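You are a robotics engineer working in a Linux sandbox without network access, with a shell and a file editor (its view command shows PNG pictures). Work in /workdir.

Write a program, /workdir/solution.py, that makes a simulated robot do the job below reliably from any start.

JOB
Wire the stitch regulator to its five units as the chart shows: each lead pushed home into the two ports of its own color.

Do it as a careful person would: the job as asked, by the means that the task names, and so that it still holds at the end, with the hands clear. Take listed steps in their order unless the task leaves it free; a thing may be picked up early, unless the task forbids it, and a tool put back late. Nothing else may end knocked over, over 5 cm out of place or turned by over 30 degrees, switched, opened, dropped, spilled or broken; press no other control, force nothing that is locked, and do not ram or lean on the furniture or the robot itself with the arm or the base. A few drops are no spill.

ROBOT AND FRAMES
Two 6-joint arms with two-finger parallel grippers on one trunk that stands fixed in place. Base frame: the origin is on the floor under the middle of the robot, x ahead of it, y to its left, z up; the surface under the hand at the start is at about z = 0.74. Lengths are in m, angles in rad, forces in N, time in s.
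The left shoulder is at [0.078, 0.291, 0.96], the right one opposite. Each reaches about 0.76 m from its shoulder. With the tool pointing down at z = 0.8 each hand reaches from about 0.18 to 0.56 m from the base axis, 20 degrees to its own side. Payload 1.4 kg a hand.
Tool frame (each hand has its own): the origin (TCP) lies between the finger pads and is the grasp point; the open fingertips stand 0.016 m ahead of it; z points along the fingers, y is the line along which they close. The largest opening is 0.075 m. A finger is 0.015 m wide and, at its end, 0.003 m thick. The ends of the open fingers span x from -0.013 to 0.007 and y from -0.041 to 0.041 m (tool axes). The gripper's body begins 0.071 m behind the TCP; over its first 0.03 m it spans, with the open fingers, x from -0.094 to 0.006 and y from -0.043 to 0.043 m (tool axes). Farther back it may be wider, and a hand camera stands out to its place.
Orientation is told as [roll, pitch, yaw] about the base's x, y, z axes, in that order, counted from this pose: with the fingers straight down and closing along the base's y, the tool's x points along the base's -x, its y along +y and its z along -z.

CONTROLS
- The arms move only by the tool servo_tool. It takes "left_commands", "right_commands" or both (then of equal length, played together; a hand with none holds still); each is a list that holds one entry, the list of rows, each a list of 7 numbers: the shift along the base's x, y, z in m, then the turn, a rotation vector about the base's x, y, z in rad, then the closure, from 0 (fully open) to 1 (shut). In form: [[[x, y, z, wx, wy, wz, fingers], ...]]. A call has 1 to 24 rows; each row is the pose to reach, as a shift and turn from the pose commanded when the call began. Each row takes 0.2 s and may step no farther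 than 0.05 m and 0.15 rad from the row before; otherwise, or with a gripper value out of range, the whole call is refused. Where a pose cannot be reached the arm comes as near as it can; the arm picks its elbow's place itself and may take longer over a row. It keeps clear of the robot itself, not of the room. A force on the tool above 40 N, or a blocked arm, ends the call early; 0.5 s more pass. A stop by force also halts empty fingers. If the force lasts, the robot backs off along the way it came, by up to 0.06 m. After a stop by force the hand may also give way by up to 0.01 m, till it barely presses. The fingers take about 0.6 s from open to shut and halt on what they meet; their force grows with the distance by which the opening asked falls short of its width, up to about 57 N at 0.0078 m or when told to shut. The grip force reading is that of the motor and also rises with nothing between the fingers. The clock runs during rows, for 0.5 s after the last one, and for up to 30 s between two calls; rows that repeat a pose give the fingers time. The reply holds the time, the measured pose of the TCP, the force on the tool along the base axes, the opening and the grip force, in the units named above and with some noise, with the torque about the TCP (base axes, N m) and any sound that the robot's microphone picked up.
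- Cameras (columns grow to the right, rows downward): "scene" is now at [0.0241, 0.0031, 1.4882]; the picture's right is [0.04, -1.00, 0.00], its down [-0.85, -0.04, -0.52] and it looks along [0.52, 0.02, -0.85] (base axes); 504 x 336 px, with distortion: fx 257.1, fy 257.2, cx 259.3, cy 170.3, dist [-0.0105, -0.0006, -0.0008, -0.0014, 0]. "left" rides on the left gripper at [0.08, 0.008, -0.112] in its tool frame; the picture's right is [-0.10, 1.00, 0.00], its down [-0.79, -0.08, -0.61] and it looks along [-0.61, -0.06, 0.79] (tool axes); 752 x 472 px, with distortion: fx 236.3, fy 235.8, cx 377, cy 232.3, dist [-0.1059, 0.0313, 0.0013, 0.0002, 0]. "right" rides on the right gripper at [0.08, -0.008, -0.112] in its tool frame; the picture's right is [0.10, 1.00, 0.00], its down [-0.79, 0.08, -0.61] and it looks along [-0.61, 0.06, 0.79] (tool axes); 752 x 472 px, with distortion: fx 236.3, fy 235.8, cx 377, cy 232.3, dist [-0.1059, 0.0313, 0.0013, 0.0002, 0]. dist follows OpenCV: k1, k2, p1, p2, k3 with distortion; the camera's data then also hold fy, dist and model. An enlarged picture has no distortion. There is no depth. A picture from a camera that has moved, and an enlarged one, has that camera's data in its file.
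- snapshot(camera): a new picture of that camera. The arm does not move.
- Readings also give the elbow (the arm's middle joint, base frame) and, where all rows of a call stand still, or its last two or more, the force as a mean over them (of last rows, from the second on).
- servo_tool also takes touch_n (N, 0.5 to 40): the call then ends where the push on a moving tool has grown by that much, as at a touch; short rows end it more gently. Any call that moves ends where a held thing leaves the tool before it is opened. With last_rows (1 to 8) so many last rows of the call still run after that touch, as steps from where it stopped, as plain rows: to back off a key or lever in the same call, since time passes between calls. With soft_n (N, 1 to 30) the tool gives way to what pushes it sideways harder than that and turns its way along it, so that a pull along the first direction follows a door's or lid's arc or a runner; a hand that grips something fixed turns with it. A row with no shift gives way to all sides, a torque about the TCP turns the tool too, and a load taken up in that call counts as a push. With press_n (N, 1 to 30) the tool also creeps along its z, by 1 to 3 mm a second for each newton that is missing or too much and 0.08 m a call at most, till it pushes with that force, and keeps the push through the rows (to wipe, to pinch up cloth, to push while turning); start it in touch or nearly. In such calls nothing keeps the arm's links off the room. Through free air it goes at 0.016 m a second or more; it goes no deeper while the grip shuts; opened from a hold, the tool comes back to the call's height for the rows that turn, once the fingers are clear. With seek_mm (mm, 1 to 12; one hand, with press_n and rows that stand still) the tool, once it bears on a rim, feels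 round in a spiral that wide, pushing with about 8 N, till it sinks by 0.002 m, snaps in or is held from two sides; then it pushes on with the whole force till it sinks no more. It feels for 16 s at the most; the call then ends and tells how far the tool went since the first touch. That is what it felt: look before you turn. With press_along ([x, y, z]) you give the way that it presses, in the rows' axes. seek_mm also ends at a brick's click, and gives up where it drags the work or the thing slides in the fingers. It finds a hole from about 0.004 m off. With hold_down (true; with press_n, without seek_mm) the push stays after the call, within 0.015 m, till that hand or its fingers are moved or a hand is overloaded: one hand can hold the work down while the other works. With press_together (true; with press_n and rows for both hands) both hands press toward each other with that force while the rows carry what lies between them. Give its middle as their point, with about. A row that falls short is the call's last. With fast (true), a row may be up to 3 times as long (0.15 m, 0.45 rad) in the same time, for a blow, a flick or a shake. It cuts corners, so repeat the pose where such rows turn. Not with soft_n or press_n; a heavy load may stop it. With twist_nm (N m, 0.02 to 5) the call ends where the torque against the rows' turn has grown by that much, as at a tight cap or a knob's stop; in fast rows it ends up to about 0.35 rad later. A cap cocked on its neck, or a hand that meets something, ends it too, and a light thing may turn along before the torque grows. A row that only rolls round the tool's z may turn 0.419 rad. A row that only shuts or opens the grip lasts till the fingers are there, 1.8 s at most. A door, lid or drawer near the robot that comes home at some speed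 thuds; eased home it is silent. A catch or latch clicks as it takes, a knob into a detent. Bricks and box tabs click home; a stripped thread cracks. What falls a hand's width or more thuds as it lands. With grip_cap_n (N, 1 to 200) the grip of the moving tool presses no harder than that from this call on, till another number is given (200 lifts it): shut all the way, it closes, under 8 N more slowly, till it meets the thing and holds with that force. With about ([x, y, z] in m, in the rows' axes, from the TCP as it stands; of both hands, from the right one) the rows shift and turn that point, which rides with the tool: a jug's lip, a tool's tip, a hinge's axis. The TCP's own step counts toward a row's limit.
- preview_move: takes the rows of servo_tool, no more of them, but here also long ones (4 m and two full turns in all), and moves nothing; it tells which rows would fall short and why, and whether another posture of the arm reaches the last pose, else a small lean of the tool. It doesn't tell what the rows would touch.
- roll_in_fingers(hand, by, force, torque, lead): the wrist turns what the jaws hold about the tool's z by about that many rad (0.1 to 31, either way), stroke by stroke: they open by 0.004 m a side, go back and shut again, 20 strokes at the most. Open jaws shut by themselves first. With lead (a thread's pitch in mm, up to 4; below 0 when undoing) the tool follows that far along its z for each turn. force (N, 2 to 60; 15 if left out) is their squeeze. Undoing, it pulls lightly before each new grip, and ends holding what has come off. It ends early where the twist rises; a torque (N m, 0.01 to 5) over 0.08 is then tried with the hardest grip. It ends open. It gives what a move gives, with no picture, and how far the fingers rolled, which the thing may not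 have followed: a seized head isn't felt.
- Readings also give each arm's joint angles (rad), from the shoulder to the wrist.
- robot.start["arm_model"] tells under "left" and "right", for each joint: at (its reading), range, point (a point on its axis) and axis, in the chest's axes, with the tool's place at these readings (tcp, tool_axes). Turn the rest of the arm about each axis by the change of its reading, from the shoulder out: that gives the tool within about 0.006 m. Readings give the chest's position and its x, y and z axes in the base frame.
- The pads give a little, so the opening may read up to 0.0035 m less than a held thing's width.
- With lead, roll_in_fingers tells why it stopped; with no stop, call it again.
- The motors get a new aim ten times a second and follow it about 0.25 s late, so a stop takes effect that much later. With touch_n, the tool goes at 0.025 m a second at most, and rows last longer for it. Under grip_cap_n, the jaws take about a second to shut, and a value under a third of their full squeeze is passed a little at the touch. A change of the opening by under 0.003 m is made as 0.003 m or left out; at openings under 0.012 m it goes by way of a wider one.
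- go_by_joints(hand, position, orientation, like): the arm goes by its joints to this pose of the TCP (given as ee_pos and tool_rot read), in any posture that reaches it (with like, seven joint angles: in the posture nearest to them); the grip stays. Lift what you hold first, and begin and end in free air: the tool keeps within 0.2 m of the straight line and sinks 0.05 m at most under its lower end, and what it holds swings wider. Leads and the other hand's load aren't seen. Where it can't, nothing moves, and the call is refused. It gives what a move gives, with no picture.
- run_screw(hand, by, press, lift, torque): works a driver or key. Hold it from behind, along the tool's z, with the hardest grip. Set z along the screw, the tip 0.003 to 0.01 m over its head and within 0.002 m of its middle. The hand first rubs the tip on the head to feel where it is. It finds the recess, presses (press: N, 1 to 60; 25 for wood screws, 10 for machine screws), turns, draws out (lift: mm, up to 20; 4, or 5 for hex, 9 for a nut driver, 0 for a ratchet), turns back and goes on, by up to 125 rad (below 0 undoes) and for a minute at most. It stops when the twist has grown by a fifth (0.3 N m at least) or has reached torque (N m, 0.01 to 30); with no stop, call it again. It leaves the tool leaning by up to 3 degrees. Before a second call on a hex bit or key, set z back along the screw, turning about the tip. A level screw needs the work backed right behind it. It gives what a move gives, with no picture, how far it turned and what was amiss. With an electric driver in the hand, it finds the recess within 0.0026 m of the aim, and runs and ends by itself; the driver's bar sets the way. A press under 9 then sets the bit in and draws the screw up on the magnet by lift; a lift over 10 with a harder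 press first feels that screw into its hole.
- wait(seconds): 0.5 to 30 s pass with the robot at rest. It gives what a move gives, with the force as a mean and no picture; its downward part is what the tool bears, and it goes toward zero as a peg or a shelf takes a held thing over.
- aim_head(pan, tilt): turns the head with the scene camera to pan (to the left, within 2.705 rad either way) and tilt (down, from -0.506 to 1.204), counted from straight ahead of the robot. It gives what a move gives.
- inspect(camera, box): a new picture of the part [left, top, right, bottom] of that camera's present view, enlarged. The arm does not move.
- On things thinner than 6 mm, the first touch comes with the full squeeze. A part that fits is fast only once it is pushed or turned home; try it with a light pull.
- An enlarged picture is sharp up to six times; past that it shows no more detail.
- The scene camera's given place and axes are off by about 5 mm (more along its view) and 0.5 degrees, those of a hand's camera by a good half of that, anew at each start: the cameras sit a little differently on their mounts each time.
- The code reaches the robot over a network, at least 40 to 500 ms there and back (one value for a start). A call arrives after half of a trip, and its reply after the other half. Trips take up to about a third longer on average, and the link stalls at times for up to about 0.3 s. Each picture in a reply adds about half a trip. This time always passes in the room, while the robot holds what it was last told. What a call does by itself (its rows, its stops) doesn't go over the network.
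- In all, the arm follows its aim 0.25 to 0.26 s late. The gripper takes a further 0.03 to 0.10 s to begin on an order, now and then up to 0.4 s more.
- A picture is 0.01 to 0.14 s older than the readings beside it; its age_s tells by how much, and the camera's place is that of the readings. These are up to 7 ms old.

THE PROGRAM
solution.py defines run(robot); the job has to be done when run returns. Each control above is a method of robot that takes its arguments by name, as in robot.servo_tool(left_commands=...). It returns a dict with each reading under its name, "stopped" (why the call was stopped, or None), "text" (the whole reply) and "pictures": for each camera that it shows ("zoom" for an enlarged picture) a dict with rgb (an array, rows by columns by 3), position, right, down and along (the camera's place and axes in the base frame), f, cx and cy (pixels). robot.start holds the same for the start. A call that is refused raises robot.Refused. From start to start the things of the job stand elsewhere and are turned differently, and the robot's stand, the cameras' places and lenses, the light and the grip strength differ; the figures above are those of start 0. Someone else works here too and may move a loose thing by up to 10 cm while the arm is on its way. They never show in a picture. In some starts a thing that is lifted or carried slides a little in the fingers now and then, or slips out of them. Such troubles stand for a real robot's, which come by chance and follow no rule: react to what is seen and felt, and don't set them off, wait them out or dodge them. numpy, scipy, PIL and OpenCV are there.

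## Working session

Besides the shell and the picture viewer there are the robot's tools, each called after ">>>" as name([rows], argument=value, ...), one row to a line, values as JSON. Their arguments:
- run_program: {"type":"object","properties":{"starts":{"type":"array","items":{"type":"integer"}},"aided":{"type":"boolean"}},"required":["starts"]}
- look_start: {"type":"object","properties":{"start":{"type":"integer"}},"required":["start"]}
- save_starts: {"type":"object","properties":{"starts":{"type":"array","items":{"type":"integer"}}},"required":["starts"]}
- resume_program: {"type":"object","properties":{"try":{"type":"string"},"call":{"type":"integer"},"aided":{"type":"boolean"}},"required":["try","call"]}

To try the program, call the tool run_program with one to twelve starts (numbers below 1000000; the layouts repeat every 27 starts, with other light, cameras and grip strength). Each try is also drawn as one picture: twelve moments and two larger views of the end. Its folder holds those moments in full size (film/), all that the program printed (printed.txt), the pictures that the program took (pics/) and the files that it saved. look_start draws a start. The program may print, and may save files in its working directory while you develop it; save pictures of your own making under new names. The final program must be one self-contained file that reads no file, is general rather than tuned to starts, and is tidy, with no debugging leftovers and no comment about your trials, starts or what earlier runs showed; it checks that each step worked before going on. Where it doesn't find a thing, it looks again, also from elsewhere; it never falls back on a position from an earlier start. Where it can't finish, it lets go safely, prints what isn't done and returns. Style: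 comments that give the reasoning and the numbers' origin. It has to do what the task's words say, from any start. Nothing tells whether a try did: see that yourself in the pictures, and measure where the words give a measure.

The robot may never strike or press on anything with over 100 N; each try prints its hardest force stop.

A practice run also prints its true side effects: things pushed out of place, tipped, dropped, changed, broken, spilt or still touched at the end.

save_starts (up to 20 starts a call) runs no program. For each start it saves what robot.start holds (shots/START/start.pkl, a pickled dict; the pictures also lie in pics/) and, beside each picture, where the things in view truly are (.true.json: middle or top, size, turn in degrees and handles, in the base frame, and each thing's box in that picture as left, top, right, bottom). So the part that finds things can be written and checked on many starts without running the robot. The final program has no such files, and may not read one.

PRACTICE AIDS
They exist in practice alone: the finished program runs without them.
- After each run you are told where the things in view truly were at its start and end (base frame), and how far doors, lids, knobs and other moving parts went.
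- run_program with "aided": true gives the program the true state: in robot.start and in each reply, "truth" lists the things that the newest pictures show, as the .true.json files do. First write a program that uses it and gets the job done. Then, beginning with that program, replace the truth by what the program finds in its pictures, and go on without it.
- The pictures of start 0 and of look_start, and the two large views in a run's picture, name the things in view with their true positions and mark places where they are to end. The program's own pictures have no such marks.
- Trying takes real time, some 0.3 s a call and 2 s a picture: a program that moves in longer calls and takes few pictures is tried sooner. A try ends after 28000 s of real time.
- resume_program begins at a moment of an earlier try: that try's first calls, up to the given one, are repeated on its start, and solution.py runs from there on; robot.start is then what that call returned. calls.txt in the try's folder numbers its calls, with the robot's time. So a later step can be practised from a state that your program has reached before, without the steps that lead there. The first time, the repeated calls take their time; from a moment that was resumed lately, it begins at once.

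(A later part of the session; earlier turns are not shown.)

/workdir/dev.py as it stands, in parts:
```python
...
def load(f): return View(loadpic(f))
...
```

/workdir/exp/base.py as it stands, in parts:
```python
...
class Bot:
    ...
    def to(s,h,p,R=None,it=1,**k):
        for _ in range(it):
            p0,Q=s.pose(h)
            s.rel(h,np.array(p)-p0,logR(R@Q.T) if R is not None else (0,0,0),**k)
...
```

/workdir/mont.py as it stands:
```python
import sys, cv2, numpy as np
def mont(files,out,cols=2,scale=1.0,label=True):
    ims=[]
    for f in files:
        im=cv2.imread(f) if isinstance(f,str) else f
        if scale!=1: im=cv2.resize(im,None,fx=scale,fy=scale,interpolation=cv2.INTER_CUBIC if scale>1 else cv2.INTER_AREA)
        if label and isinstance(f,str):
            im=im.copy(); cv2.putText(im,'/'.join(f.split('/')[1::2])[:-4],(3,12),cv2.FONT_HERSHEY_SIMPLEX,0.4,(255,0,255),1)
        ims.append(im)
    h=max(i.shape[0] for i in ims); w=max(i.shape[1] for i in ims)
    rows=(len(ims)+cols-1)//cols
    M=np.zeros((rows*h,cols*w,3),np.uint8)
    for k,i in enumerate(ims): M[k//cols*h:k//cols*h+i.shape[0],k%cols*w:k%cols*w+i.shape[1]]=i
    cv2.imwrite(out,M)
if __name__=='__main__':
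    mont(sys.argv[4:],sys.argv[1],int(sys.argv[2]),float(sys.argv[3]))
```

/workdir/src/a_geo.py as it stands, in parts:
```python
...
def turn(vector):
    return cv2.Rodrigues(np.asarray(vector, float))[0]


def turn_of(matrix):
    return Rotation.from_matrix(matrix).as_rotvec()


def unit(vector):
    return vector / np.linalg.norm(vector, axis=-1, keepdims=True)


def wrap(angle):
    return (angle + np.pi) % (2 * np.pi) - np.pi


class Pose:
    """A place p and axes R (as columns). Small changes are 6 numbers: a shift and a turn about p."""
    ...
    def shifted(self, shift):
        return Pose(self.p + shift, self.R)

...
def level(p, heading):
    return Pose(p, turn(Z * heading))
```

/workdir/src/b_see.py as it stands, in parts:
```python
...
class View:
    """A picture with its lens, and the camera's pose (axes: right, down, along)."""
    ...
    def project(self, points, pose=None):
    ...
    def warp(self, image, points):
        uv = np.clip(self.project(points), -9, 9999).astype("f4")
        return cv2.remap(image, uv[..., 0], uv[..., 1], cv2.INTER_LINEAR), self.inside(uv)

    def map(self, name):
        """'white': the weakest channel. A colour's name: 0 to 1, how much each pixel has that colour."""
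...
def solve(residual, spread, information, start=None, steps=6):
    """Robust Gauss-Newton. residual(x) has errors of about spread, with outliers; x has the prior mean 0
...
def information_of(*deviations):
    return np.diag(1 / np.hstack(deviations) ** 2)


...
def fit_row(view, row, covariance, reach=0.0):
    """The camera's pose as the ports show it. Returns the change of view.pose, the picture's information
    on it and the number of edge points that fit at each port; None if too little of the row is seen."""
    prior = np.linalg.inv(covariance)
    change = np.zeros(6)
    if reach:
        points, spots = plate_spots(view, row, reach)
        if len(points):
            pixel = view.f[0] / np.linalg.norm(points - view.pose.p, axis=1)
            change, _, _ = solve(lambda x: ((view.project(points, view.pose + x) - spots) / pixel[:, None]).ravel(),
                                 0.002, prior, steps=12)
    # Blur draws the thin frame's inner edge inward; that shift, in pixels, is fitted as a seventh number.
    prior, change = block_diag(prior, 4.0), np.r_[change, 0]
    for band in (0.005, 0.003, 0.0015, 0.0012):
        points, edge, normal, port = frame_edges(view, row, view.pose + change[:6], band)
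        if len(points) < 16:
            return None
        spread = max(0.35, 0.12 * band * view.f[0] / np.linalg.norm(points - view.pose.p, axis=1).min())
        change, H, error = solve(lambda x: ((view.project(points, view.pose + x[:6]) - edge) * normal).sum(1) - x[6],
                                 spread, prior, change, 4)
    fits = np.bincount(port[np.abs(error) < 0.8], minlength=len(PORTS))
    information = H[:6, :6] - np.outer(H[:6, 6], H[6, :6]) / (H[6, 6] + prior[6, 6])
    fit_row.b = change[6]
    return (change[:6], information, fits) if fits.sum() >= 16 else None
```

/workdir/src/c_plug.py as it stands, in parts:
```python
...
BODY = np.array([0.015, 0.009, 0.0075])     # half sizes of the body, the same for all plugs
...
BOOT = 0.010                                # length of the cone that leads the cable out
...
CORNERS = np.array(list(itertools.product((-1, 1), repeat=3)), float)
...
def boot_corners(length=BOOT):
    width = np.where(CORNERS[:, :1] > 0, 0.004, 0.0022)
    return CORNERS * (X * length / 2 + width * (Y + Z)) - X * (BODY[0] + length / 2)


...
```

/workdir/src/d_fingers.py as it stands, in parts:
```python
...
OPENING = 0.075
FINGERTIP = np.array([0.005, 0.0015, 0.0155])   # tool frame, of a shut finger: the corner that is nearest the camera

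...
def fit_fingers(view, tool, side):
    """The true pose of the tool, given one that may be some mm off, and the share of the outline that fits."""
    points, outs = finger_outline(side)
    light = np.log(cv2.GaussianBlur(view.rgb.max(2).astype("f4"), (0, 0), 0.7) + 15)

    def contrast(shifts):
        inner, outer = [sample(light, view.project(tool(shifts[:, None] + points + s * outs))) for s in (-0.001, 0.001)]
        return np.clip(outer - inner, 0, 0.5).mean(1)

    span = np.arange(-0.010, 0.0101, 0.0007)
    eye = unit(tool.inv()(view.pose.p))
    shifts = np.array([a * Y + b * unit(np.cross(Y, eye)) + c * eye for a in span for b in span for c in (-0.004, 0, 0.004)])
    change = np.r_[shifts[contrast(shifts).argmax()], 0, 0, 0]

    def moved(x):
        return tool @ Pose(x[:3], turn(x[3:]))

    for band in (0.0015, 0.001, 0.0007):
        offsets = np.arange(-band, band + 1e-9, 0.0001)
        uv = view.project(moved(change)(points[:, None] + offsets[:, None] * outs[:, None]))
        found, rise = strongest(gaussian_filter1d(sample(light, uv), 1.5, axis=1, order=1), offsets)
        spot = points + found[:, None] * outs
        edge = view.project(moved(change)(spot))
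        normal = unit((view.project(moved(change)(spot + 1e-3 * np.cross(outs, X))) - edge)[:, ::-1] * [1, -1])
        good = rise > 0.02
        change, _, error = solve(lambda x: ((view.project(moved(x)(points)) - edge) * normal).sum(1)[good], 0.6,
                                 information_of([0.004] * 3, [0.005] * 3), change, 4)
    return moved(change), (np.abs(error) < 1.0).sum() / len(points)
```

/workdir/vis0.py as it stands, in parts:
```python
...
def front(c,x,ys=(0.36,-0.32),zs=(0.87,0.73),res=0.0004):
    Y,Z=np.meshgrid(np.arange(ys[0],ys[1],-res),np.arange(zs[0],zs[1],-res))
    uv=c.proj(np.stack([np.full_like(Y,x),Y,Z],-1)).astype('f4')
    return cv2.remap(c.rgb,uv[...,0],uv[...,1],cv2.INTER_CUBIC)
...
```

```bash
cd /workdir; python3 - <<'EOF'
s=open('src/d_fingers.py').read()
s=s.replace("np.array([0.005, 0.0015, 0.0155])   #","np.array([0.0053, 0.0015, 0.0148])  #")
s=s.replace("information_of([0.004] * 3, [0.005] * 3)","information_of([0.004] * 3, [0.001] * 3)")
open('src/d_fingers.py','w').write(s)
s=open('src/b_see.py').read()
s=s.replace("prior, change = block_diag(prior, 4.0), np.r_[change, 0]","prior, change = block_diag(prior, 4.0 if view.dist.any() else 50.0), np.r_[change, 0]")
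s=s.replace("    fit_row.b = change[6]\n","")
s=s.replace("if fits.sum() >= 16 else None","if fits.sum() >= max(24, 0.6 * len(error)) else None")
open('src/b_see.py','w').write(s)
EOF
cat >> src/c_plug.py <<'EOF'

def from_above(view, colour, xs, ys, z):
    """The picture laid onto a level plane: how much each spot has the lead's colour, and where it is in view."""
    grid = np.stack([*np.meshgrid(xs, ys), np.full((len(ys), len(xs)), z)], -1)
    if colour != "black":
        return view.warp(view.map(colour), grid)
    # Black is what has no colour and is much darker than the table round it.
    light, seen = view.warp(view.rgb.max(2).astype("f4"), grid)
    light[~seen] = np.median(light[seen]) if seen.any() else 1
    size = int(0.04 / (xs[1] - xs[0])) | 1
    ground = cv2.morphologyEx(cv2.blur(light, (3, 3)), cv2.MORPH_CLOSE, np.ones((size, size)))
    coloured, _ = view.warp(sum(view.map(other) for other in COLOURS[1:]), grid)
    return np.clip((0.85 - light / (ground + 1)) / 0.3, 0, 1) * np.clip(1 - 3 * coloured, 0, 1), seen


def find_plugs(view, colour, low, high, step=0.001):
    """Plugs of a colour that lie on the table between the corners low and high, as (score, pose), best first."""
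    z = TABLE + BODY[2]
    margin = int(0.06 / step)
    xs, ys = [np.arange(a - margin * step, b + margin * step, step) for a, b in zip(low, high)]
    flat, _ = from_above(view, colour, xs, ys, z)
    disc = cv2.getStructuringElement(cv2.MORPH_ELLIPSE, (int(0.016 / step) | 1,) * 2).astype("f4")
    solid = cv2.GaussianBlur(cv2.filter2D(flat, -1, disc / disc.sum()), (0, 0), 0.004 / step)
    peaks = (solid == cv2.dilate(solid, disc.astype("u1"))) & (solid > 0.45)
    peaks = np.argwhere(peaks[margin:-margin, margin:-margin]) + margin
    half, play = int(0.042 / step), int(0.012 / step)
    found = []
    for k, i in sorted(peaks, key=lambda peak: -solid[tuple(peak)])[:10]:
        middle = np.array([xs[i], ys[k], z])
        window = flat[k - half - play:k + half + play + 1, i - half - play:i + half + play + 1]

        def shape(plug, points):
            rays = plug(points) - view.pose.p
            spots = view.pose.p + rays * ((z - view.pose.p[2]) / rays[:, 2:])
            hull = cv2.convexHull(np.int32(np.round(((spots - middle)[:, :2] / step + half) * 16)))
            return cv2.fillConvexPoly(np.zeros((2 * half + 1,) * 2, "f4"), hull, 1, shift=4)

        best = (0, None)
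        for heading in np.radians(np.arange(0, 360, 7.5)):
            plug = level(middle, heading)
            # The body has the colour and the ring round it has not. The boot and the cable's start,
            # against the same spot before the tip, tell back from front.
            body = shape(plug, CORNERS * (BODY - 0.001))
            tail = shape(plug, boot_corners(BOOT + 0.008) * [1, 0.8, 0.5]) * (1 - body)
            nose = shape(plug, boot_corners(BOOT + 0.008) * [-1, 0.8, 0.5]) * (1 - body)
            ring = shape(plug, CORNERS * (BODY + [0.004, 0.004, 0])) * (1 - shape(plug, CORNERS * BODY)) * (1 - tail)
            pattern = sum(weight * part / max(part.sum(), 1)
                          for weight, part in ((0.75, body), (-0.75, ring), (0.25, tail), (-0.25, nose)))
            _, score, _, spot = cv2.minMaxLoc(cv2.matchTemplate(window, pattern.astype("f4"), cv2.TM_CCORR))
            if score > best[0]:
                best = (score, plug.shifted(np.r_[np.array(spot) - play, 0] * step))
        if best[0] > 0.3:
            found.append(best)
    found.sort(key=lambda item: -item[0])
    return [item for n, item in enumerate(found)
            if all(np.linalg.norm(item[1].p - other.p) > 0.016 for _, other in found[:n])]

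EOF
cat > src/e_hand.py <<'EOF'

# ---------------------------------------------------------------------------
# An arm with its hand and camera
# ---------------------------------------------------------------------------
JOINTS = [0, 1, 3, 4, 5, 6]                 # the readings' third joint is a dummy
# A moving joint trails its command by this much (rad), its friction over its stiffness.
FRICTION = np.array([0.0045, 0.013, 0.010, 0.0095, 0.0095, 0.008])


class Stopped(Exception):
    """A move ended early."""


class Hand:
    """All poses that go in and out are true ones, in the frame of the table and the row of ports. The
    difference to the readings (joint offsets, sag, the stand) is learnt from each picture of the row."""

    def __init__(self, robot, name, model):
        self.robot, self.name, self.side = robot, name, 1 if name == "left" else -1
        chest = np.array(robot.start["chest position"])
        self.home_q = np.array(model["at"])[JOINTS]
        self.limits = np.array(model["range"])[JOINTS]
        self.points = np.array(model["point"])[JOINTS] + chest
        self.axes = unit(np.array(model["axis"])[JOINTS])
        u, _, v = np.linalg.svd(np.array(model["tool_axes"]).T)
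        self.home = Pose(model["tcp"] + chest, u @ v)
        self.told_mount = Pose([0.08, 0.0078 * self.side, -0.1116],
                               turn([-0.4962, -0.5471, 1.6016] if self.side > 0 else [-0.5327, -0.4841, 1.4156]))
        self.mount = self.told_mount
        # Errors: 6 joint offsets, the give of 4 joints under the arm's weight (rad per N m), the stand's shift.
        self.errors = np.r_[np.zeros(6), 0.001, 0.005, 0.005, 0.005, np.zeros(3)]
        self.doubt = np.diag(np.r_[0.02, 0.015, 0.02, 0.03, 0.03, 0.04, 0.001, 0.003, 0.01, 0.015, 0.006, 0.006, 0.003] ** 2)
        self.opening = OPENING
        self.update(robot.start)
        self.command = self.reading
        self.sounds = []

    # --- kinematics ---
    def chain(self, q):
        """The tool's pose at joint angles q, and each joint's point and axis."""
        R, shift, points, axes = np.eye(3), np.zeros(3), [], []
        for point, axis, angle in zip(self.points, self.axes, q - self.home_q):
            points.append(R @ point + shift)
            axes.append(R @ axis)
            R = R @ turn(axis * angle)
            shift = points[-1] - R @ point
        return Pose(shift, R) @ self.home, np.array(points), np.array(axes)

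    def jacobian(self, q, at=None):
        tool, points, axes = self.chain(q)
        return np.vstack([np.cross(axes, (tool.p if at is None else at) - points).T, axes.T])

    def invert(self, tool, q):
        """Joint angles near q for a pose in the arm's own frame (limits aside), and how far they miss it."""
        scale = np.array([1, 1, 1, 0.2, 0.2, 0.2])
        for _ in range(30):
            now, points, axes = self.chain(q)
            miss = (tool - now) * scale
            if np.linalg.norm(miss) < 2e-5:
                break
            J = np.vstack([np.cross(axes, now.p - points).T, 0.2 * axes.T])
            step = J.T @ np.linalg.solve(J @ J.T + 1e-5 * np.eye(6), miss)
            q = q + step * min(1, 0.5 / np.abs(step).max())
            q[2] = max(q[2], 0.2)               # keeps the elbow on its side of the stretched arm
        return q, np.linalg.norm(miss)

    def error_terms(self, q):
        """How each of the first ten errors shows in the joint angles at q. The masses are rough."""
        tool, points, axes = self.chain(q)
        masses = [(1.2, points[1:3].mean(0)), (1.0, points[2:4].mean(0)), (0.45, points[4]), (0.4, points[5]),
                  (0.8, tool([-0.035, 0, -0.11]))]
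        loads = [sum(9.81 * m * np.cross(Z, at - points[j]) @ axes[j] for m, at in masses[max(j - 1, 0):])
                 for j in range(6)]
        return np.hstack([np.eye(6), np.diag(loads)[:, 1:5]])

    def true_at(self, q):
        return self.chain(q + self.error_terms(q) @ self.errors[:10])[0].shifted(self.errors[10:])

    def joints_for(self, tool, q=None):
        """The joint readings at which the tool truly has this pose, or None if it is out of reach."""
        if q is None:
            # Start from a middle posture that faces the spot, with the wrist rolled the short way.
            facing = np.arctan2(*(tool.p - self.points[0])[1::-1])
            roll = wrap(np.arctan2(-tool.R[0, 1], tool.R[1, 1]) - facing)
            q = np.array([-self.side * facing, 0.6, 1.7, 0.4, 1.57, self.side * roll])
        q, miss = self.invert(tool.shifted(-self.errors[10:]), q)
        return q - self.error_terms(q) @ self.errors[:10] if miss < 1e-4 else None

    def room(self, q):
        """How far (rad) the posture is from the nearest joint limit or the stretched elbow."""
        return -1 if q is None else min((q - self.limits[:, 0]).min(), (self.limits[:, 1] - q).min(), q[2] - 0.45)

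    # --- state ---
    def update(self, reply):
        self.reading = Pose(reply[self.name + "_ee_pos"],
                            Rotation.from_euler("xyz", reply[self.name + "_tool_rot"]).as_matrix() @ DOWN)
        self.q = self.invert(self.reading, np.array(reply[self.name + "_joint angles"])[JOINTS])[0]
        self.force = np.array(reply[self.name + "_contact_force"])
        self.width = reply[self.name + "_gripper_width"]

    @property
    def tool(self):
        return self.true_at(self.q)

    @property
    def lag(self):
        return self.invert(self.command, self.q)[0] - self.q

    def look(self, at=None, zoom=1):
        """A new picture, whole or enlarged round a point; its pose is the best guess of the true one."""
        if zoom == 1:
            view = View(self.robot.snapshot(camera=self.name)["pictures"][self.name])
        else:
            self.lens.pose = self.tool @ self.mount
            view = enlarge(self.robot, self.name, self.lens, at, zoom)
        self.reading = view.told @ self.told_mount.inv()
        self.q = self.invert(self.reading, self.q)[0]
        view.pose = self.tool @ self.mount
        return view

    def sight_row(self, view, row):
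        """Fits the row in a picture of this hand, sets the picture's pose and learns from it (a Kalman step).
        Returns the count of fitting points at each port, or None."""
        J = np.hstack([self.jacobian(self.q, view.pose.p) @ self.error_terms(self.q), np.eye(6)[:, :3]])
        unsteady = np.diag(np.r_[[0.0015] * 3, [0.005] * 3] ** 2)     # what the errors' model leaves over
        spread = J @ self.doubt @ J.T + unsteady
        unsure = np.trace(spread[3:, 3:]) > 0.02 ** 2
        fit = None if unsure else fit_row(view, row, spread)
        fit = fit or fit_row(view, row, 4 * spread, 0.045 if unsure else 0.02)
        if fit is None:
            return None
        change, information, fits = fit
        view.pose = view.pose + change
        gain = self.doubt @ J.T @ np.linalg.inv(spread)
        self.errors = self.errors + gain @ change
        left = np.linalg.inv(np.linalg.inv(spread) + information)
        self.doubt = self.doubt - gain @ (spread - left) @ gain.T
        return fits

    # --- motion ---
    def send(self, aims, **options):
        """Plays aims (joint angles as commanded), one row each. Returns why it stopped, or None."""
        closure = float(np.clip(1 - self.opening / OPENING, 0, 1))
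        poses, last = [], self.command
        for aim in aims:
            pose = self.chain(aim)[0]
            step = pose - last
            count = int(max(np.linalg.norm(step[:3]) / 0.048, np.linalg.norm(step[3:]) / 0.145)) + 1
            poses += [last + step * (n + 1) / count for n in range(count)]
            last = pose
        while poses:
            # Up to 20 rows a call, so that no row turns by half a circle from the call's start.
            rows = [[*map(float, pose - self.command), closure] for pose in poses[:20]]
            reply = self.robot.servo_tool(**{self.name + "_commands": [rows]}, **options)
            self.update(reply)
            self.reply = reply
            self.command, poses = poses[:20][-1], poses[20:]
            if reply["stopped"] or "out of reach" in reply["text"]:
                self.command = self.reading
                return reply["stopped"] or "out of reach"
        return None

    def follow(self, path, **options):
        """Moves through joint readings. Each joint is led by its friction's lag, on the side it moves to."""
        lag, last, aims = np.clip(self.lag, -FRICTION, FRICTION), self.q, []
        for q in path:
            moves = np.abs(q - last) > 0.0006
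            lag = np.where(moves, np.sign(q - last) * FRICTION, lag)
            last = np.where(moves, q, last)
            aims.append(q + lag)
        return self.send(aims, **options)

    def path(self, *goals, step=0.03, start=None):
        """Joint readings along straight lines through the goals, or None if part of it is out of reach."""
        path, q = [], self.q if start is None else start
        for goal in goals:
            now, end = self.true_at(q), self.joints_for(goal)
            if self.room(end) < -0.1:
                return None
            # The turn about the vertical goes the way that the wrist's roll allows, even if it is the long way.
            spin = self.side * ((end[5] - end[0]) - (q[5] - q[0]))
            spin += wrap(np.arctan2(-goal.R[0, 1], goal.R[1, 1]) - np.arctan2(-now.R[0, 1], now.R[1, 1]) - spin)
            tilt = turn_of(turn(-Z * spin) @ goal.R @ now.R.T)
            count = int(max(np.linalg.norm(goal.p - now.p) / step, np.hypot(spin, np.linalg.norm(tilt)) / 0.125)) + 1
            for t in np.arange(1, count + 1) / count:
                q = self.joints_for(Pose(now.p + t * (goal.p - now.p), turn(Z * spin * t) @ turn(tilt * t) @ now.R), q)
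                if q is None or (q < self.limits[:, 0] + 0.01).any() or (q > self.limits[:, 1] - 0.01).any():
                    return None
                path.append(q)
        return path

    def move(self, *goals, step=0.03, **options):
        path = self.path(*goals, step=step)
        if path is None:
            raise Stopped("out of reach")
        why = self.follow(path, **options)
        if why:
            raise Stopped(why)

    def grip(self, opening, **options):
        self.opening = opening
        return self.send([self.q + self.lag] * 2, **options)


def enlarge(robot, camera, lens, at, zoom):
    """An enlarged picture round a point; lens is a whole picture of that camera at its present pose."""
    size = np.array(lens.rgb.shape[1::-1])
    half = size / (2 * zoom)
    middle = np.clip(lens.project(at), half, size - half)
    return View(robot.inspect(camera=camera, box=[int(v) for v in (*(middle - half), *(middle + half))])["pictures"]["zoom"])

EOF
cat > an8.py <<'EOF'
from dev import *
import time
ims=[]
for s in range(1,7):
    v=load(f'runs/004_start{s}/pics/003_scene.png')
    tr=[t for c in ('scene','left','right') for t in json.load(open(f'shots/{s}/pics/000_{c}.true.json'))['things'] if 'plug' in t['name']]
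    t0=time.time()
    for col in COLOURS:
        F=find_plugs(v,col,(0.2,-0.45),(0.52,0.52),0.00125); out=[]
        for sc,g in F[:4]:
            t=min((t for t in tr if col in t['name']),key=lambda t:np.linalg.norm(g.p-t['centre']))
            out.append(f"{sc:.2f} {((g.p-t['centre'])[:2]*1e3).round()} {np.degrees(wrap(g.heading()-np.radians(t['yaw']+90))):.0f}")
        print(s,col,' | '.join(out))
    print(time.time()-t0)
EOF
python3 an8.py
```

```text
1 black 0.89 [-3. -4.] 4 | 0.88 [-3. -3.] -4 | 0.64 [78. -4.] -94 | 0.61 [80. -9.] -71
1 yellow 0.57 [-2. -0.] -7 | 0.56 [-4. -2.] 0 | 0.33 [ 96. -66.] -104
1 green 0.54 [-5. -1.] 0 | 0.53 [-3. -1.] 0 | 0.30 [185.  31.] 45
1 blue 0.52 [-7. -3.] -1 | 0.50 [-8. -3.] -1 | 0.36 [103.  32.] 66
1 red 0.74 [ 2. -1.] 1 | 0.70 [-0.  1.] -6 | 0.48 [ 71. 210.] -104 | 0.46 [ 69. -18.] 76
1.0186009407043457
2 black 0.86 [ 2. -4.] -4 | 0.84 [ 2. -3.] -4 | 0.59 [114. -59.] -80 | 0.58 [ 127. -457.] -12
2 yellow 0.50 [ 4. -2.] -4 | 0.48 [ 4. -3.] 3
2 green 0.46 [ 3. -3.] 0 | 0.44 [ 5. -4.] -0
2 blue 0.48 [ 3. -6.] 10 | 0.48 [ 2. -5.] 2
2 red 0.66 [12. -6.] 1 | 0.62 [12. -5.] 1 | 0.41 [178. 125.] -97
0.8529250621795654
3 black 0.87 [-6. -4.] -1 | 0.86 [-8. -4.] 0 | 0.60 [ 172. -218.] 105 | 0.59 [ 171. -198.] -90
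3 yellow 0.49 [-5. -4.] -1 | 0.48 [-5. -2.] -1
3 green 0.49 [-6. -3.] -5 | 0.44 [-6. -3.] 2
3 blue 0.48 [-9. -5.] -12 | 0.46 [-8. -6.] 3
3 red 0.65 [2. 0.] 0 | 0.62 [ 2. -2.] 7 | 0.37 [177. 173.] -128 | 0.35 [137.  11.] 83
0.8655273914337158
4 black 0.88 [9. 0.] -4 | 0.87 [ 9. -0.] -4
4 yellow 0.63 [13. -1.] 2 | 0.63 [13. -2.] 2
4 green 0.56 [12. -2.] -3 | 0.56 [12. -0.] -3
4 blue 0.53 [ 9. -2.] 2 | 0.47 [ 8. -2.] 2
4 red 0.71 [21. -6.] 5 | 0.70 [22. -5.] -2
0.5558698177337646
5 black 0.89 [-1. -1.] 0 | 0.89 [-0. -1.] 0 | 0.58 [ 129. -683.] -22 | 0.58 [ 133. -468.] 0
5 yellow 0.63 [-1. -2.] -2 | 0.61 [ 1. -1.] -2 | 0.36 [ 144. -158.] -77 | 0.33 [113. -31.] 96
5 green 0.53 [-0. -2.] 0 | 0.52 [-1. -2.] 0 | 0.42 [202.  38.] 90
5 blue 0.54 [-7. -3.] -2 | 0.51 [-5. -2.] -2
5 red 0.71 [3. 3.] 2 | 0.70 [2. 2.] 2 | 0.45 [139. 192.] 54 | 0.43 [102.  42.] 84
0.9860811233520508
6 black 0.87 [-2.  6.] 3 | 0.86 [-0.  5.] 3 | 0.71 [ 189. -585.] -12 | 0.58 [ 187. -640.] -42
6 yellow 0.54 [2. 5.] 0 | 0.47 [4. 5.] 0
6 green 0.55 [5. 3.] 0 | 0.51 [4. 1.] 0
6 blue 0.51 [5. 1.] -5 | 0.49 [ 4. -0.] 2
6 red 0.66 [13.  2.] 2 | 0.64 [15.  1.] 2
0.7749989032745361
```

```bash
cd /workdir && ls -la . src exp && cat src/a_geo.py src/b_see.py
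```

```text
.:
total 92
drwxr-xr-x  8 agent agent 4096 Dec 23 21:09 .
drwxr-xr-x 22 root  root  4096 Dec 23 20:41 ..
-rw-r--r--  1 agent agent  716 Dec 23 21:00 an1.py
-rw-r--r--  1 agent agent  677 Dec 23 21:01 an2.py
-rw-r--r--  1 agent agent 2045 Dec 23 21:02 an3.py
-rw-r--r--  1 agent agent 1158 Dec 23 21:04 an4.py
-rw-r--r--  1 agent agent  938 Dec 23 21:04 an5.py
-rw-r--r--  1 agent agent 1028 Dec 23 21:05 an6.py
-rw-r--r--  1 agent agent  852 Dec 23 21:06 an7.py
-rw-r--r--  1 agent agent  685 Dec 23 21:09 an8.py
-rw-r--r--  1 agent agent 2243 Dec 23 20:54 ba.py
-rw-r--r--  1 agent agent 1257 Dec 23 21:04 dev.py
drwxr-xr-x  2 agent agent 4096 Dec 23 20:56 exp
-rw-r--r--  1 agent agent 2493 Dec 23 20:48 kin.py
-rw-r--r--  1 agent agent  832 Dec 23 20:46 mont.py
drwxr-xr-x  2 agent agent 4096 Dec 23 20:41 pics
drwxr-xr-x 13 agent agent 4096 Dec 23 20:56 runs
drwxr-xr-x 16 agent agent 4096 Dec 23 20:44 shots
-rw-r--r--  1 agent agent 6050 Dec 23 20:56 solution.py
drwxr-xr-x  2 agent agent 4096 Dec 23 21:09 src
drwxr-xr-x  3 agent agent 4096 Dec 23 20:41 start0
-rw-r--r--  1 agent agent 3605 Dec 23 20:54 vis0.py

exp:
total 24
drwxr-xr-x 2 agent agent 4096 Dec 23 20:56 .
drwxr-xr-x 8 agent agent 4096 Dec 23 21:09 ..
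-rw-r--r-- 1 agent agent 4821 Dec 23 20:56 base.py
-rw-r--r-- 1 agent agent  902 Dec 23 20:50 e1.py
-rw-r--r-- 1 agent agent 1229 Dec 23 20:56 e2.py

src:
total 52
drwxr-xr-x 2 agent agent  4096 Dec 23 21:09 .
drwxr-xr-x 8 agent agent  4096 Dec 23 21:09 ..
-rw-r--r-- 1 agent agent  2262 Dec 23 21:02 a_geo.py
-rw-r--r-- 1 agent agent  8760 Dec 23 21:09 b_see.py
-rw-r--r-- 1 agent agent  8594 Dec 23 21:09 c_plug.py
-rw-r--r-- 1 agent agent  2829 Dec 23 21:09 d_fingers.py
-rw-r--r-- 1 agent agent 10747 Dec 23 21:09 e_hand.py
import itertools

import cv2
import numpy as np
from scipy.linalg import block_diag
from scipy.ndimage import gaussian_filter1d, map_coordinates
from scipy.spatial.transform import Rotation

# ---------------------------------------------------------------------------
# The things of the job, in metres, as measured in enlarged pictures.
# ---------------------------------------------------------------------------
TABLE = 0.74
# The units stand fixed in one row. Each port: its colour and its place along the row,
# counted to the left from the regulator's middle port.
PORTS = [("black", 0.335), ("yellow", 0.255), ("green", 0.178),
         ("black", 0.100), ("yellow", 0.050), ("green", 0.0), ("blue", -0.050), ("red", -0.100),
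         ("blue", -0.205), ("red", -0.315)]
PORT_Z = TABLE + 0.038
PLATE = np.array([0.01505, 0.01355])        # half width and height of a port's plate, inside its white frame
COLOURS = ["black", "yellow", "green", "blue", "red"]

X, Y, Z = np.eye(3)
DOWN = np.diag([-1.0, 1.0, -1.0])           # the tool's axes at roll = pitch = yaw = 0


def turn(vector):
    return cv2.Rodrigues(np.asarray(vector, float))[0]


def turn_of(matrix):
    return Rotation.from_matrix(matrix).as_rotvec()


def unit(vector):
    return vector / np.linalg.norm(vector, axis=-1, keepdims=True)


def wrap(angle):
    return (angle + np.pi) % (2 * np.pi) - np.pi


class Pose:
    """A place p and axes R (as columns). Small changes are 6 numbers: a shift and a turn about p."""

    def __init__(self, p, R):
        self.p, self.R = np.array(p, float), np.array(R, float)

    def __matmul__(self, other):
        return Pose(self.p + self.R @ other.p, self.R @ other.R)

    def __call__(self, points):
        return np.asarray(points) @ self.R.T + self.p

    def __sub__(self, other):
        return np.r_[self.p - other.p, turn_of(self.R @ other.R.T)]

    def __add__(self, change):
        return Pose(self.p + change[:3], turn(change[3:]) @ self.R)

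    def shifted(self, shift):
        return Pose(self.p + shift, self.R)

    def inv(self):
        return Pose(-self.R.T @ self.p, self.R.T)

    def heading(self):
        return np.arctan2(self.R[1, 0], self.R[0, 0])


def level(p, heading):
    return Pose(p, turn(Z * heading))


# ---------------------------------------------------------------------------
# Pictures
# ---------------------------------------------------------------------------
class View:
    """A picture with its lens, and the camera's pose (axes: right, down, along)."""

    def __init__(self, picture):
        self.rgb = np.asarray(picture["rgb"])[..., :3]
        u, _, v = np.linalg.svd(np.array([picture["right"], picture["down"], picture["along"]], float).T)
        self.told = self.pose = Pose(picture["position"], u @ v)
        self.f = np.array([picture["f"], picture.get("fy", picture["f"])], float)
        self.centre = np.array([picture["cx"], picture["cy"]]) - 0.5     # given from the pixels' corners
        self.dist = np.array(picture.get("dist", np.zeros(5)), float)
        self.maps = {}

    def project(self, points, pose=None):
        pose = pose or self.pose
        seen = (np.asarray(points) - pose.p) @ pose.R
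        depth = np.maximum(seen[..., 2], 1e-3)
        a, b = seen[..., 0] / depth, seen[..., 1] / depth
        k1, k2, p1, p2, _ = self.dist
        r = a * a + b * b
        gain = 1 + r * (k1 + r * k2) if k2 >= 0 else 1 + k1 * np.minimum(r, 4) + k2 * np.minimum(r, 4) ** 2
        return np.stack([a * gain + 2 * p1 * a * b + p2 * (r + 2 * a * a),
                         b * gain + p1 * (r + 2 * b * b) + 2 * p2 * a * b], -1) * self.f + self.centre

    def inside(self, uv, margin=1):
        height, width = self.rgb.shape[:2]
        return ((uv > margin) & (uv < np.array([width, height]) - 1 - margin)).all(-1)

    def warp(self, image, points):
        uv = np.clip(self.project(points), -9, 9999).astype("f4")
        return cv2.remap(image, uv[..., 0], uv[..., 1], cv2.INTER_LINEAR), self.inside(uv)

    def map(self, name):
        """'white': the weakest channel. A colour's name: 0 to 1, how much each pixel has that colour."""
        if name not in self.maps:
            rgb = cv2.GaussianBlur(self.rgb.astype("f4"), (0, 0), 0.6)
            r, g, b = np.moveaxis(rgb, 2, 0)
            top = rgb.max(2) + 8
            if name == "white":
                value = rgb.min(2)
            else:
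                # Shares of the brightest channel, so that shade matters little. The table is slightly warm.
                share = {"yellow": lambda: np.minimum(g - b - 2 * np.maximum(g - r, 0), 3 * (g - 0.5 * r)) / top - 0.18,
                         "green": lambda: (g - np.maximum(r, b)) / top - 0.04,
                         "blue": lambda: (b - (r + g) / 2) / top - 0.06,
                         "red": lambda: (r - np.maximum(g, b) - np.abs(g - b)) / top - 0.12}[name]()
                value = np.clip(share / 0.3, 0, 1)
            self.maps[name] = value
        return self.maps[name]


def sample(image, uv):
    return map_coordinates(image, [uv[..., 1], uv[..., 0]], order=1, mode="nearest")


def solve(residual, spread, information, start=None, steps=6):
    """Robust Gauss-Newton. residual(x) has errors of about spread, with outliers; x has the prior mean 0
    and the given information matrix. Returns x, the data's own information and the last residuals."""
    x = np.zeros(len(information)) if start is None else np.array(start, float)
    for _ in range(steps):
        r = residual(x)
        J = np.stack([residual(x + d) - r for d in np.eye(len(x)) * 1e-6], 1) / 1e-6
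        weight = 1 / (spread ** 2 + r ** 2)
        H = J.T @ (J * weight[:, None])
        x = x - np.linalg.solve(H + information, J.T @ (weight * r) + information @ x)
    return x, H, residual(x)


def information_of(*deviations):
    return np.diag(1 / np.hstack(deviations) ** 2)


def strongest(profiles, offsets):
    """Where each profile peaks (between its samples, by a parabola), and how high."""
    rows = np.arange(len(profiles))
    k = profiles[:, 1:-1].argmax(1) + 1
    a, b, c = profiles[rows, k - 1], profiles[rows, k], profiles[rows, k + 1]
    between = np.clip(0.5 * (a - c) / np.minimum(a - 2 * b + c, -1e-9), -1, 1)
    return offsets[k] + between * (offsets[1] - offsets[0]), np.where((b >= a) & (b >= c), b, 0)


# ---------------------------------------------------------------------------
# The row of ports. Its frame: origin in the regulator's middle port, x into the ports, y along the row.
# ---------------------------------------------------------------------------
def plate_spots(view, row, reach):
    """The middles of the coloured plates, each sought within reach of where it is expected."""
    step = 0.001
    span = np.arange(-reach - 0.02, reach + 0.02 + step / 2, step)
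    a, b = np.abs(np.meshgrid(*[np.arange(-0.02, 0.02 + step / 2, step)] * 2))
    ring = ((a < PLATE[0]) & (b < PLATE[1]) & ((a > 0.006) | (b > 0.004))).astype("f4")
    pattern = ring / ring.sum() - (1 - ring) / (1 - ring).sum()
    points, spots = [], []
    for colour, along in PORTS:
        if colour == "black":
            continue
        ys, zs = np.meshgrid(span + along, span)
        flat, _ = view.warp(view.map(colour), row(np.stack([0 * ys, ys, zs], -1)))
        _, score, _, (i, k) = cv2.minMaxLoc(cv2.matchTemplate(flat, pattern, cv2.TM_CCORR))
        if score > 0.45:
            points.append(row([0, along, 0]))
            spots.append(view.project(row([0, along + i * step - reach, k * step - reach])))
    return np.array(points), np.array(spots)


def frame_edges(view, row, pose, reach):
    """Points on the inner edge of the plates' white frames: the model's point, the pixel found for it
    and the edge's normal there. Only edges with the plate's colour inside and white outside count."""
    t = np.linspace(-0.85, 0.85, 8)
    sides = [((s, u), (s, 0)) for s in (-1, 1) for u in t] + [((u, s), (0, s)) for s in (-1, 1) for u in t]
    spot = np.array([[0, along + a * PLATE[0], b * PLATE[1]] for _, along in PORTS for (a, b), _ in sides])
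    out = np.array([[0, a, b] for _ in PORTS for _, (a, b) in sides], float)
    port = np.repeat(np.arange(len(PORTS)), len(sides))
    offsets = np.arange(-reach, reach + 1e-9, 0.0001)
    uv = view.project(row(spot[:, None] + offsets[:, None] * out[:, None]), pose)
    white = view.map("white")
    found, rise = strongest(gaussian_filter1d(sample(white, uv), 2, axis=1, order=1), offsets)

    def pixel(shift):
        return view.project(row(spot + (found + shift)[:, None] * out), pose)

    edge, inner, line = pixel(0), pixel(-0.0017), pixel(0.0006)
    good = view.inside(uv).all(1) & (rise > 0) & (sample(white, line) > 1.25 * sample(white, inner) + 8)
    good &= np.linalg.norm(edge - inner, axis=1) > 0.7
    colours = np.array([colour for colour, _ in PORTS])[port]
    for colour in COLOURS[1:]:
        has = sample(view.map(colour), inner) > 0.3
        good &= np.where(colours == colour, has, ~has | (colours != "black"))
    good &= (colours != "black") | (sample(white, pixel(0.0026)) < 0.8 * sample(white, line))
    tangent = view.project(row(spot + found[:, None] * out + 1e-3 * np.cross(out, X)), pose) - edge
    normal = unit(tangent[:, ::-1] * [1, -1] + 1e-9)
    normal *= np.sign((normal * (edge - inner)).sum(1, keepdims=True))
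    return row(spot)[good], edge[good], normal[good], port[good]


def fit_row(view, row, covariance, reach=0.0):
    """The camera's pose as the ports show it. Returns the change of view.pose, the picture's information
    on it and the number of edge points that fit at each port; None if too little of the row is seen."""
    prior = np.linalg.inv(covariance)
    change = np.zeros(6)
    if reach:
        points, spots = plate_spots(view, row, reach)
        if len(points):
            pixel = view.f[0] / np.linalg.norm(points - view.pose.p, axis=1)
            change, _, _ = solve(lambda x: ((view.project(points, view.pose + x) - spots) / pixel[:, None]).ravel(),
                                 0.002, prior, steps=12)
    # Blur draws the thin frame's inner edge inward; that shift, in pixels, is fitted as a seventh number.
    prior, change = block_diag(prior, 4.0 if view.dist.any() else 50.0), np.r_[change, 0]
    for band in (0.005, 0.003, 0.0015, 0.0012):
        points, edge, normal, port = frame_edges(view, row, view.pose + change[:6], band)
        if len(points) < 16:
            return None
        spread = max(0.35, 0.12 * band * view.f[0] / np.linalg.norm(points - view.pose.p, axis=1).min())
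        change, H, error = solve(lambda x: ((view.project(points, view.pose + x[:6]) - edge) * normal).sum(1) - x[6],
                                 spread, prior, change, 4)
    fits = np.bincount(port[np.abs(error) < 0.8], minlength=len(PORTS))
    information = H[:6, :6] - np.outer(H[:6, 6], H[6, :6]) / (H[6, 6] + prior[6, 6])
    return (change[:6], information, fits) if fits.sum() >= max(24, 0.6 * len(error)) else None
```

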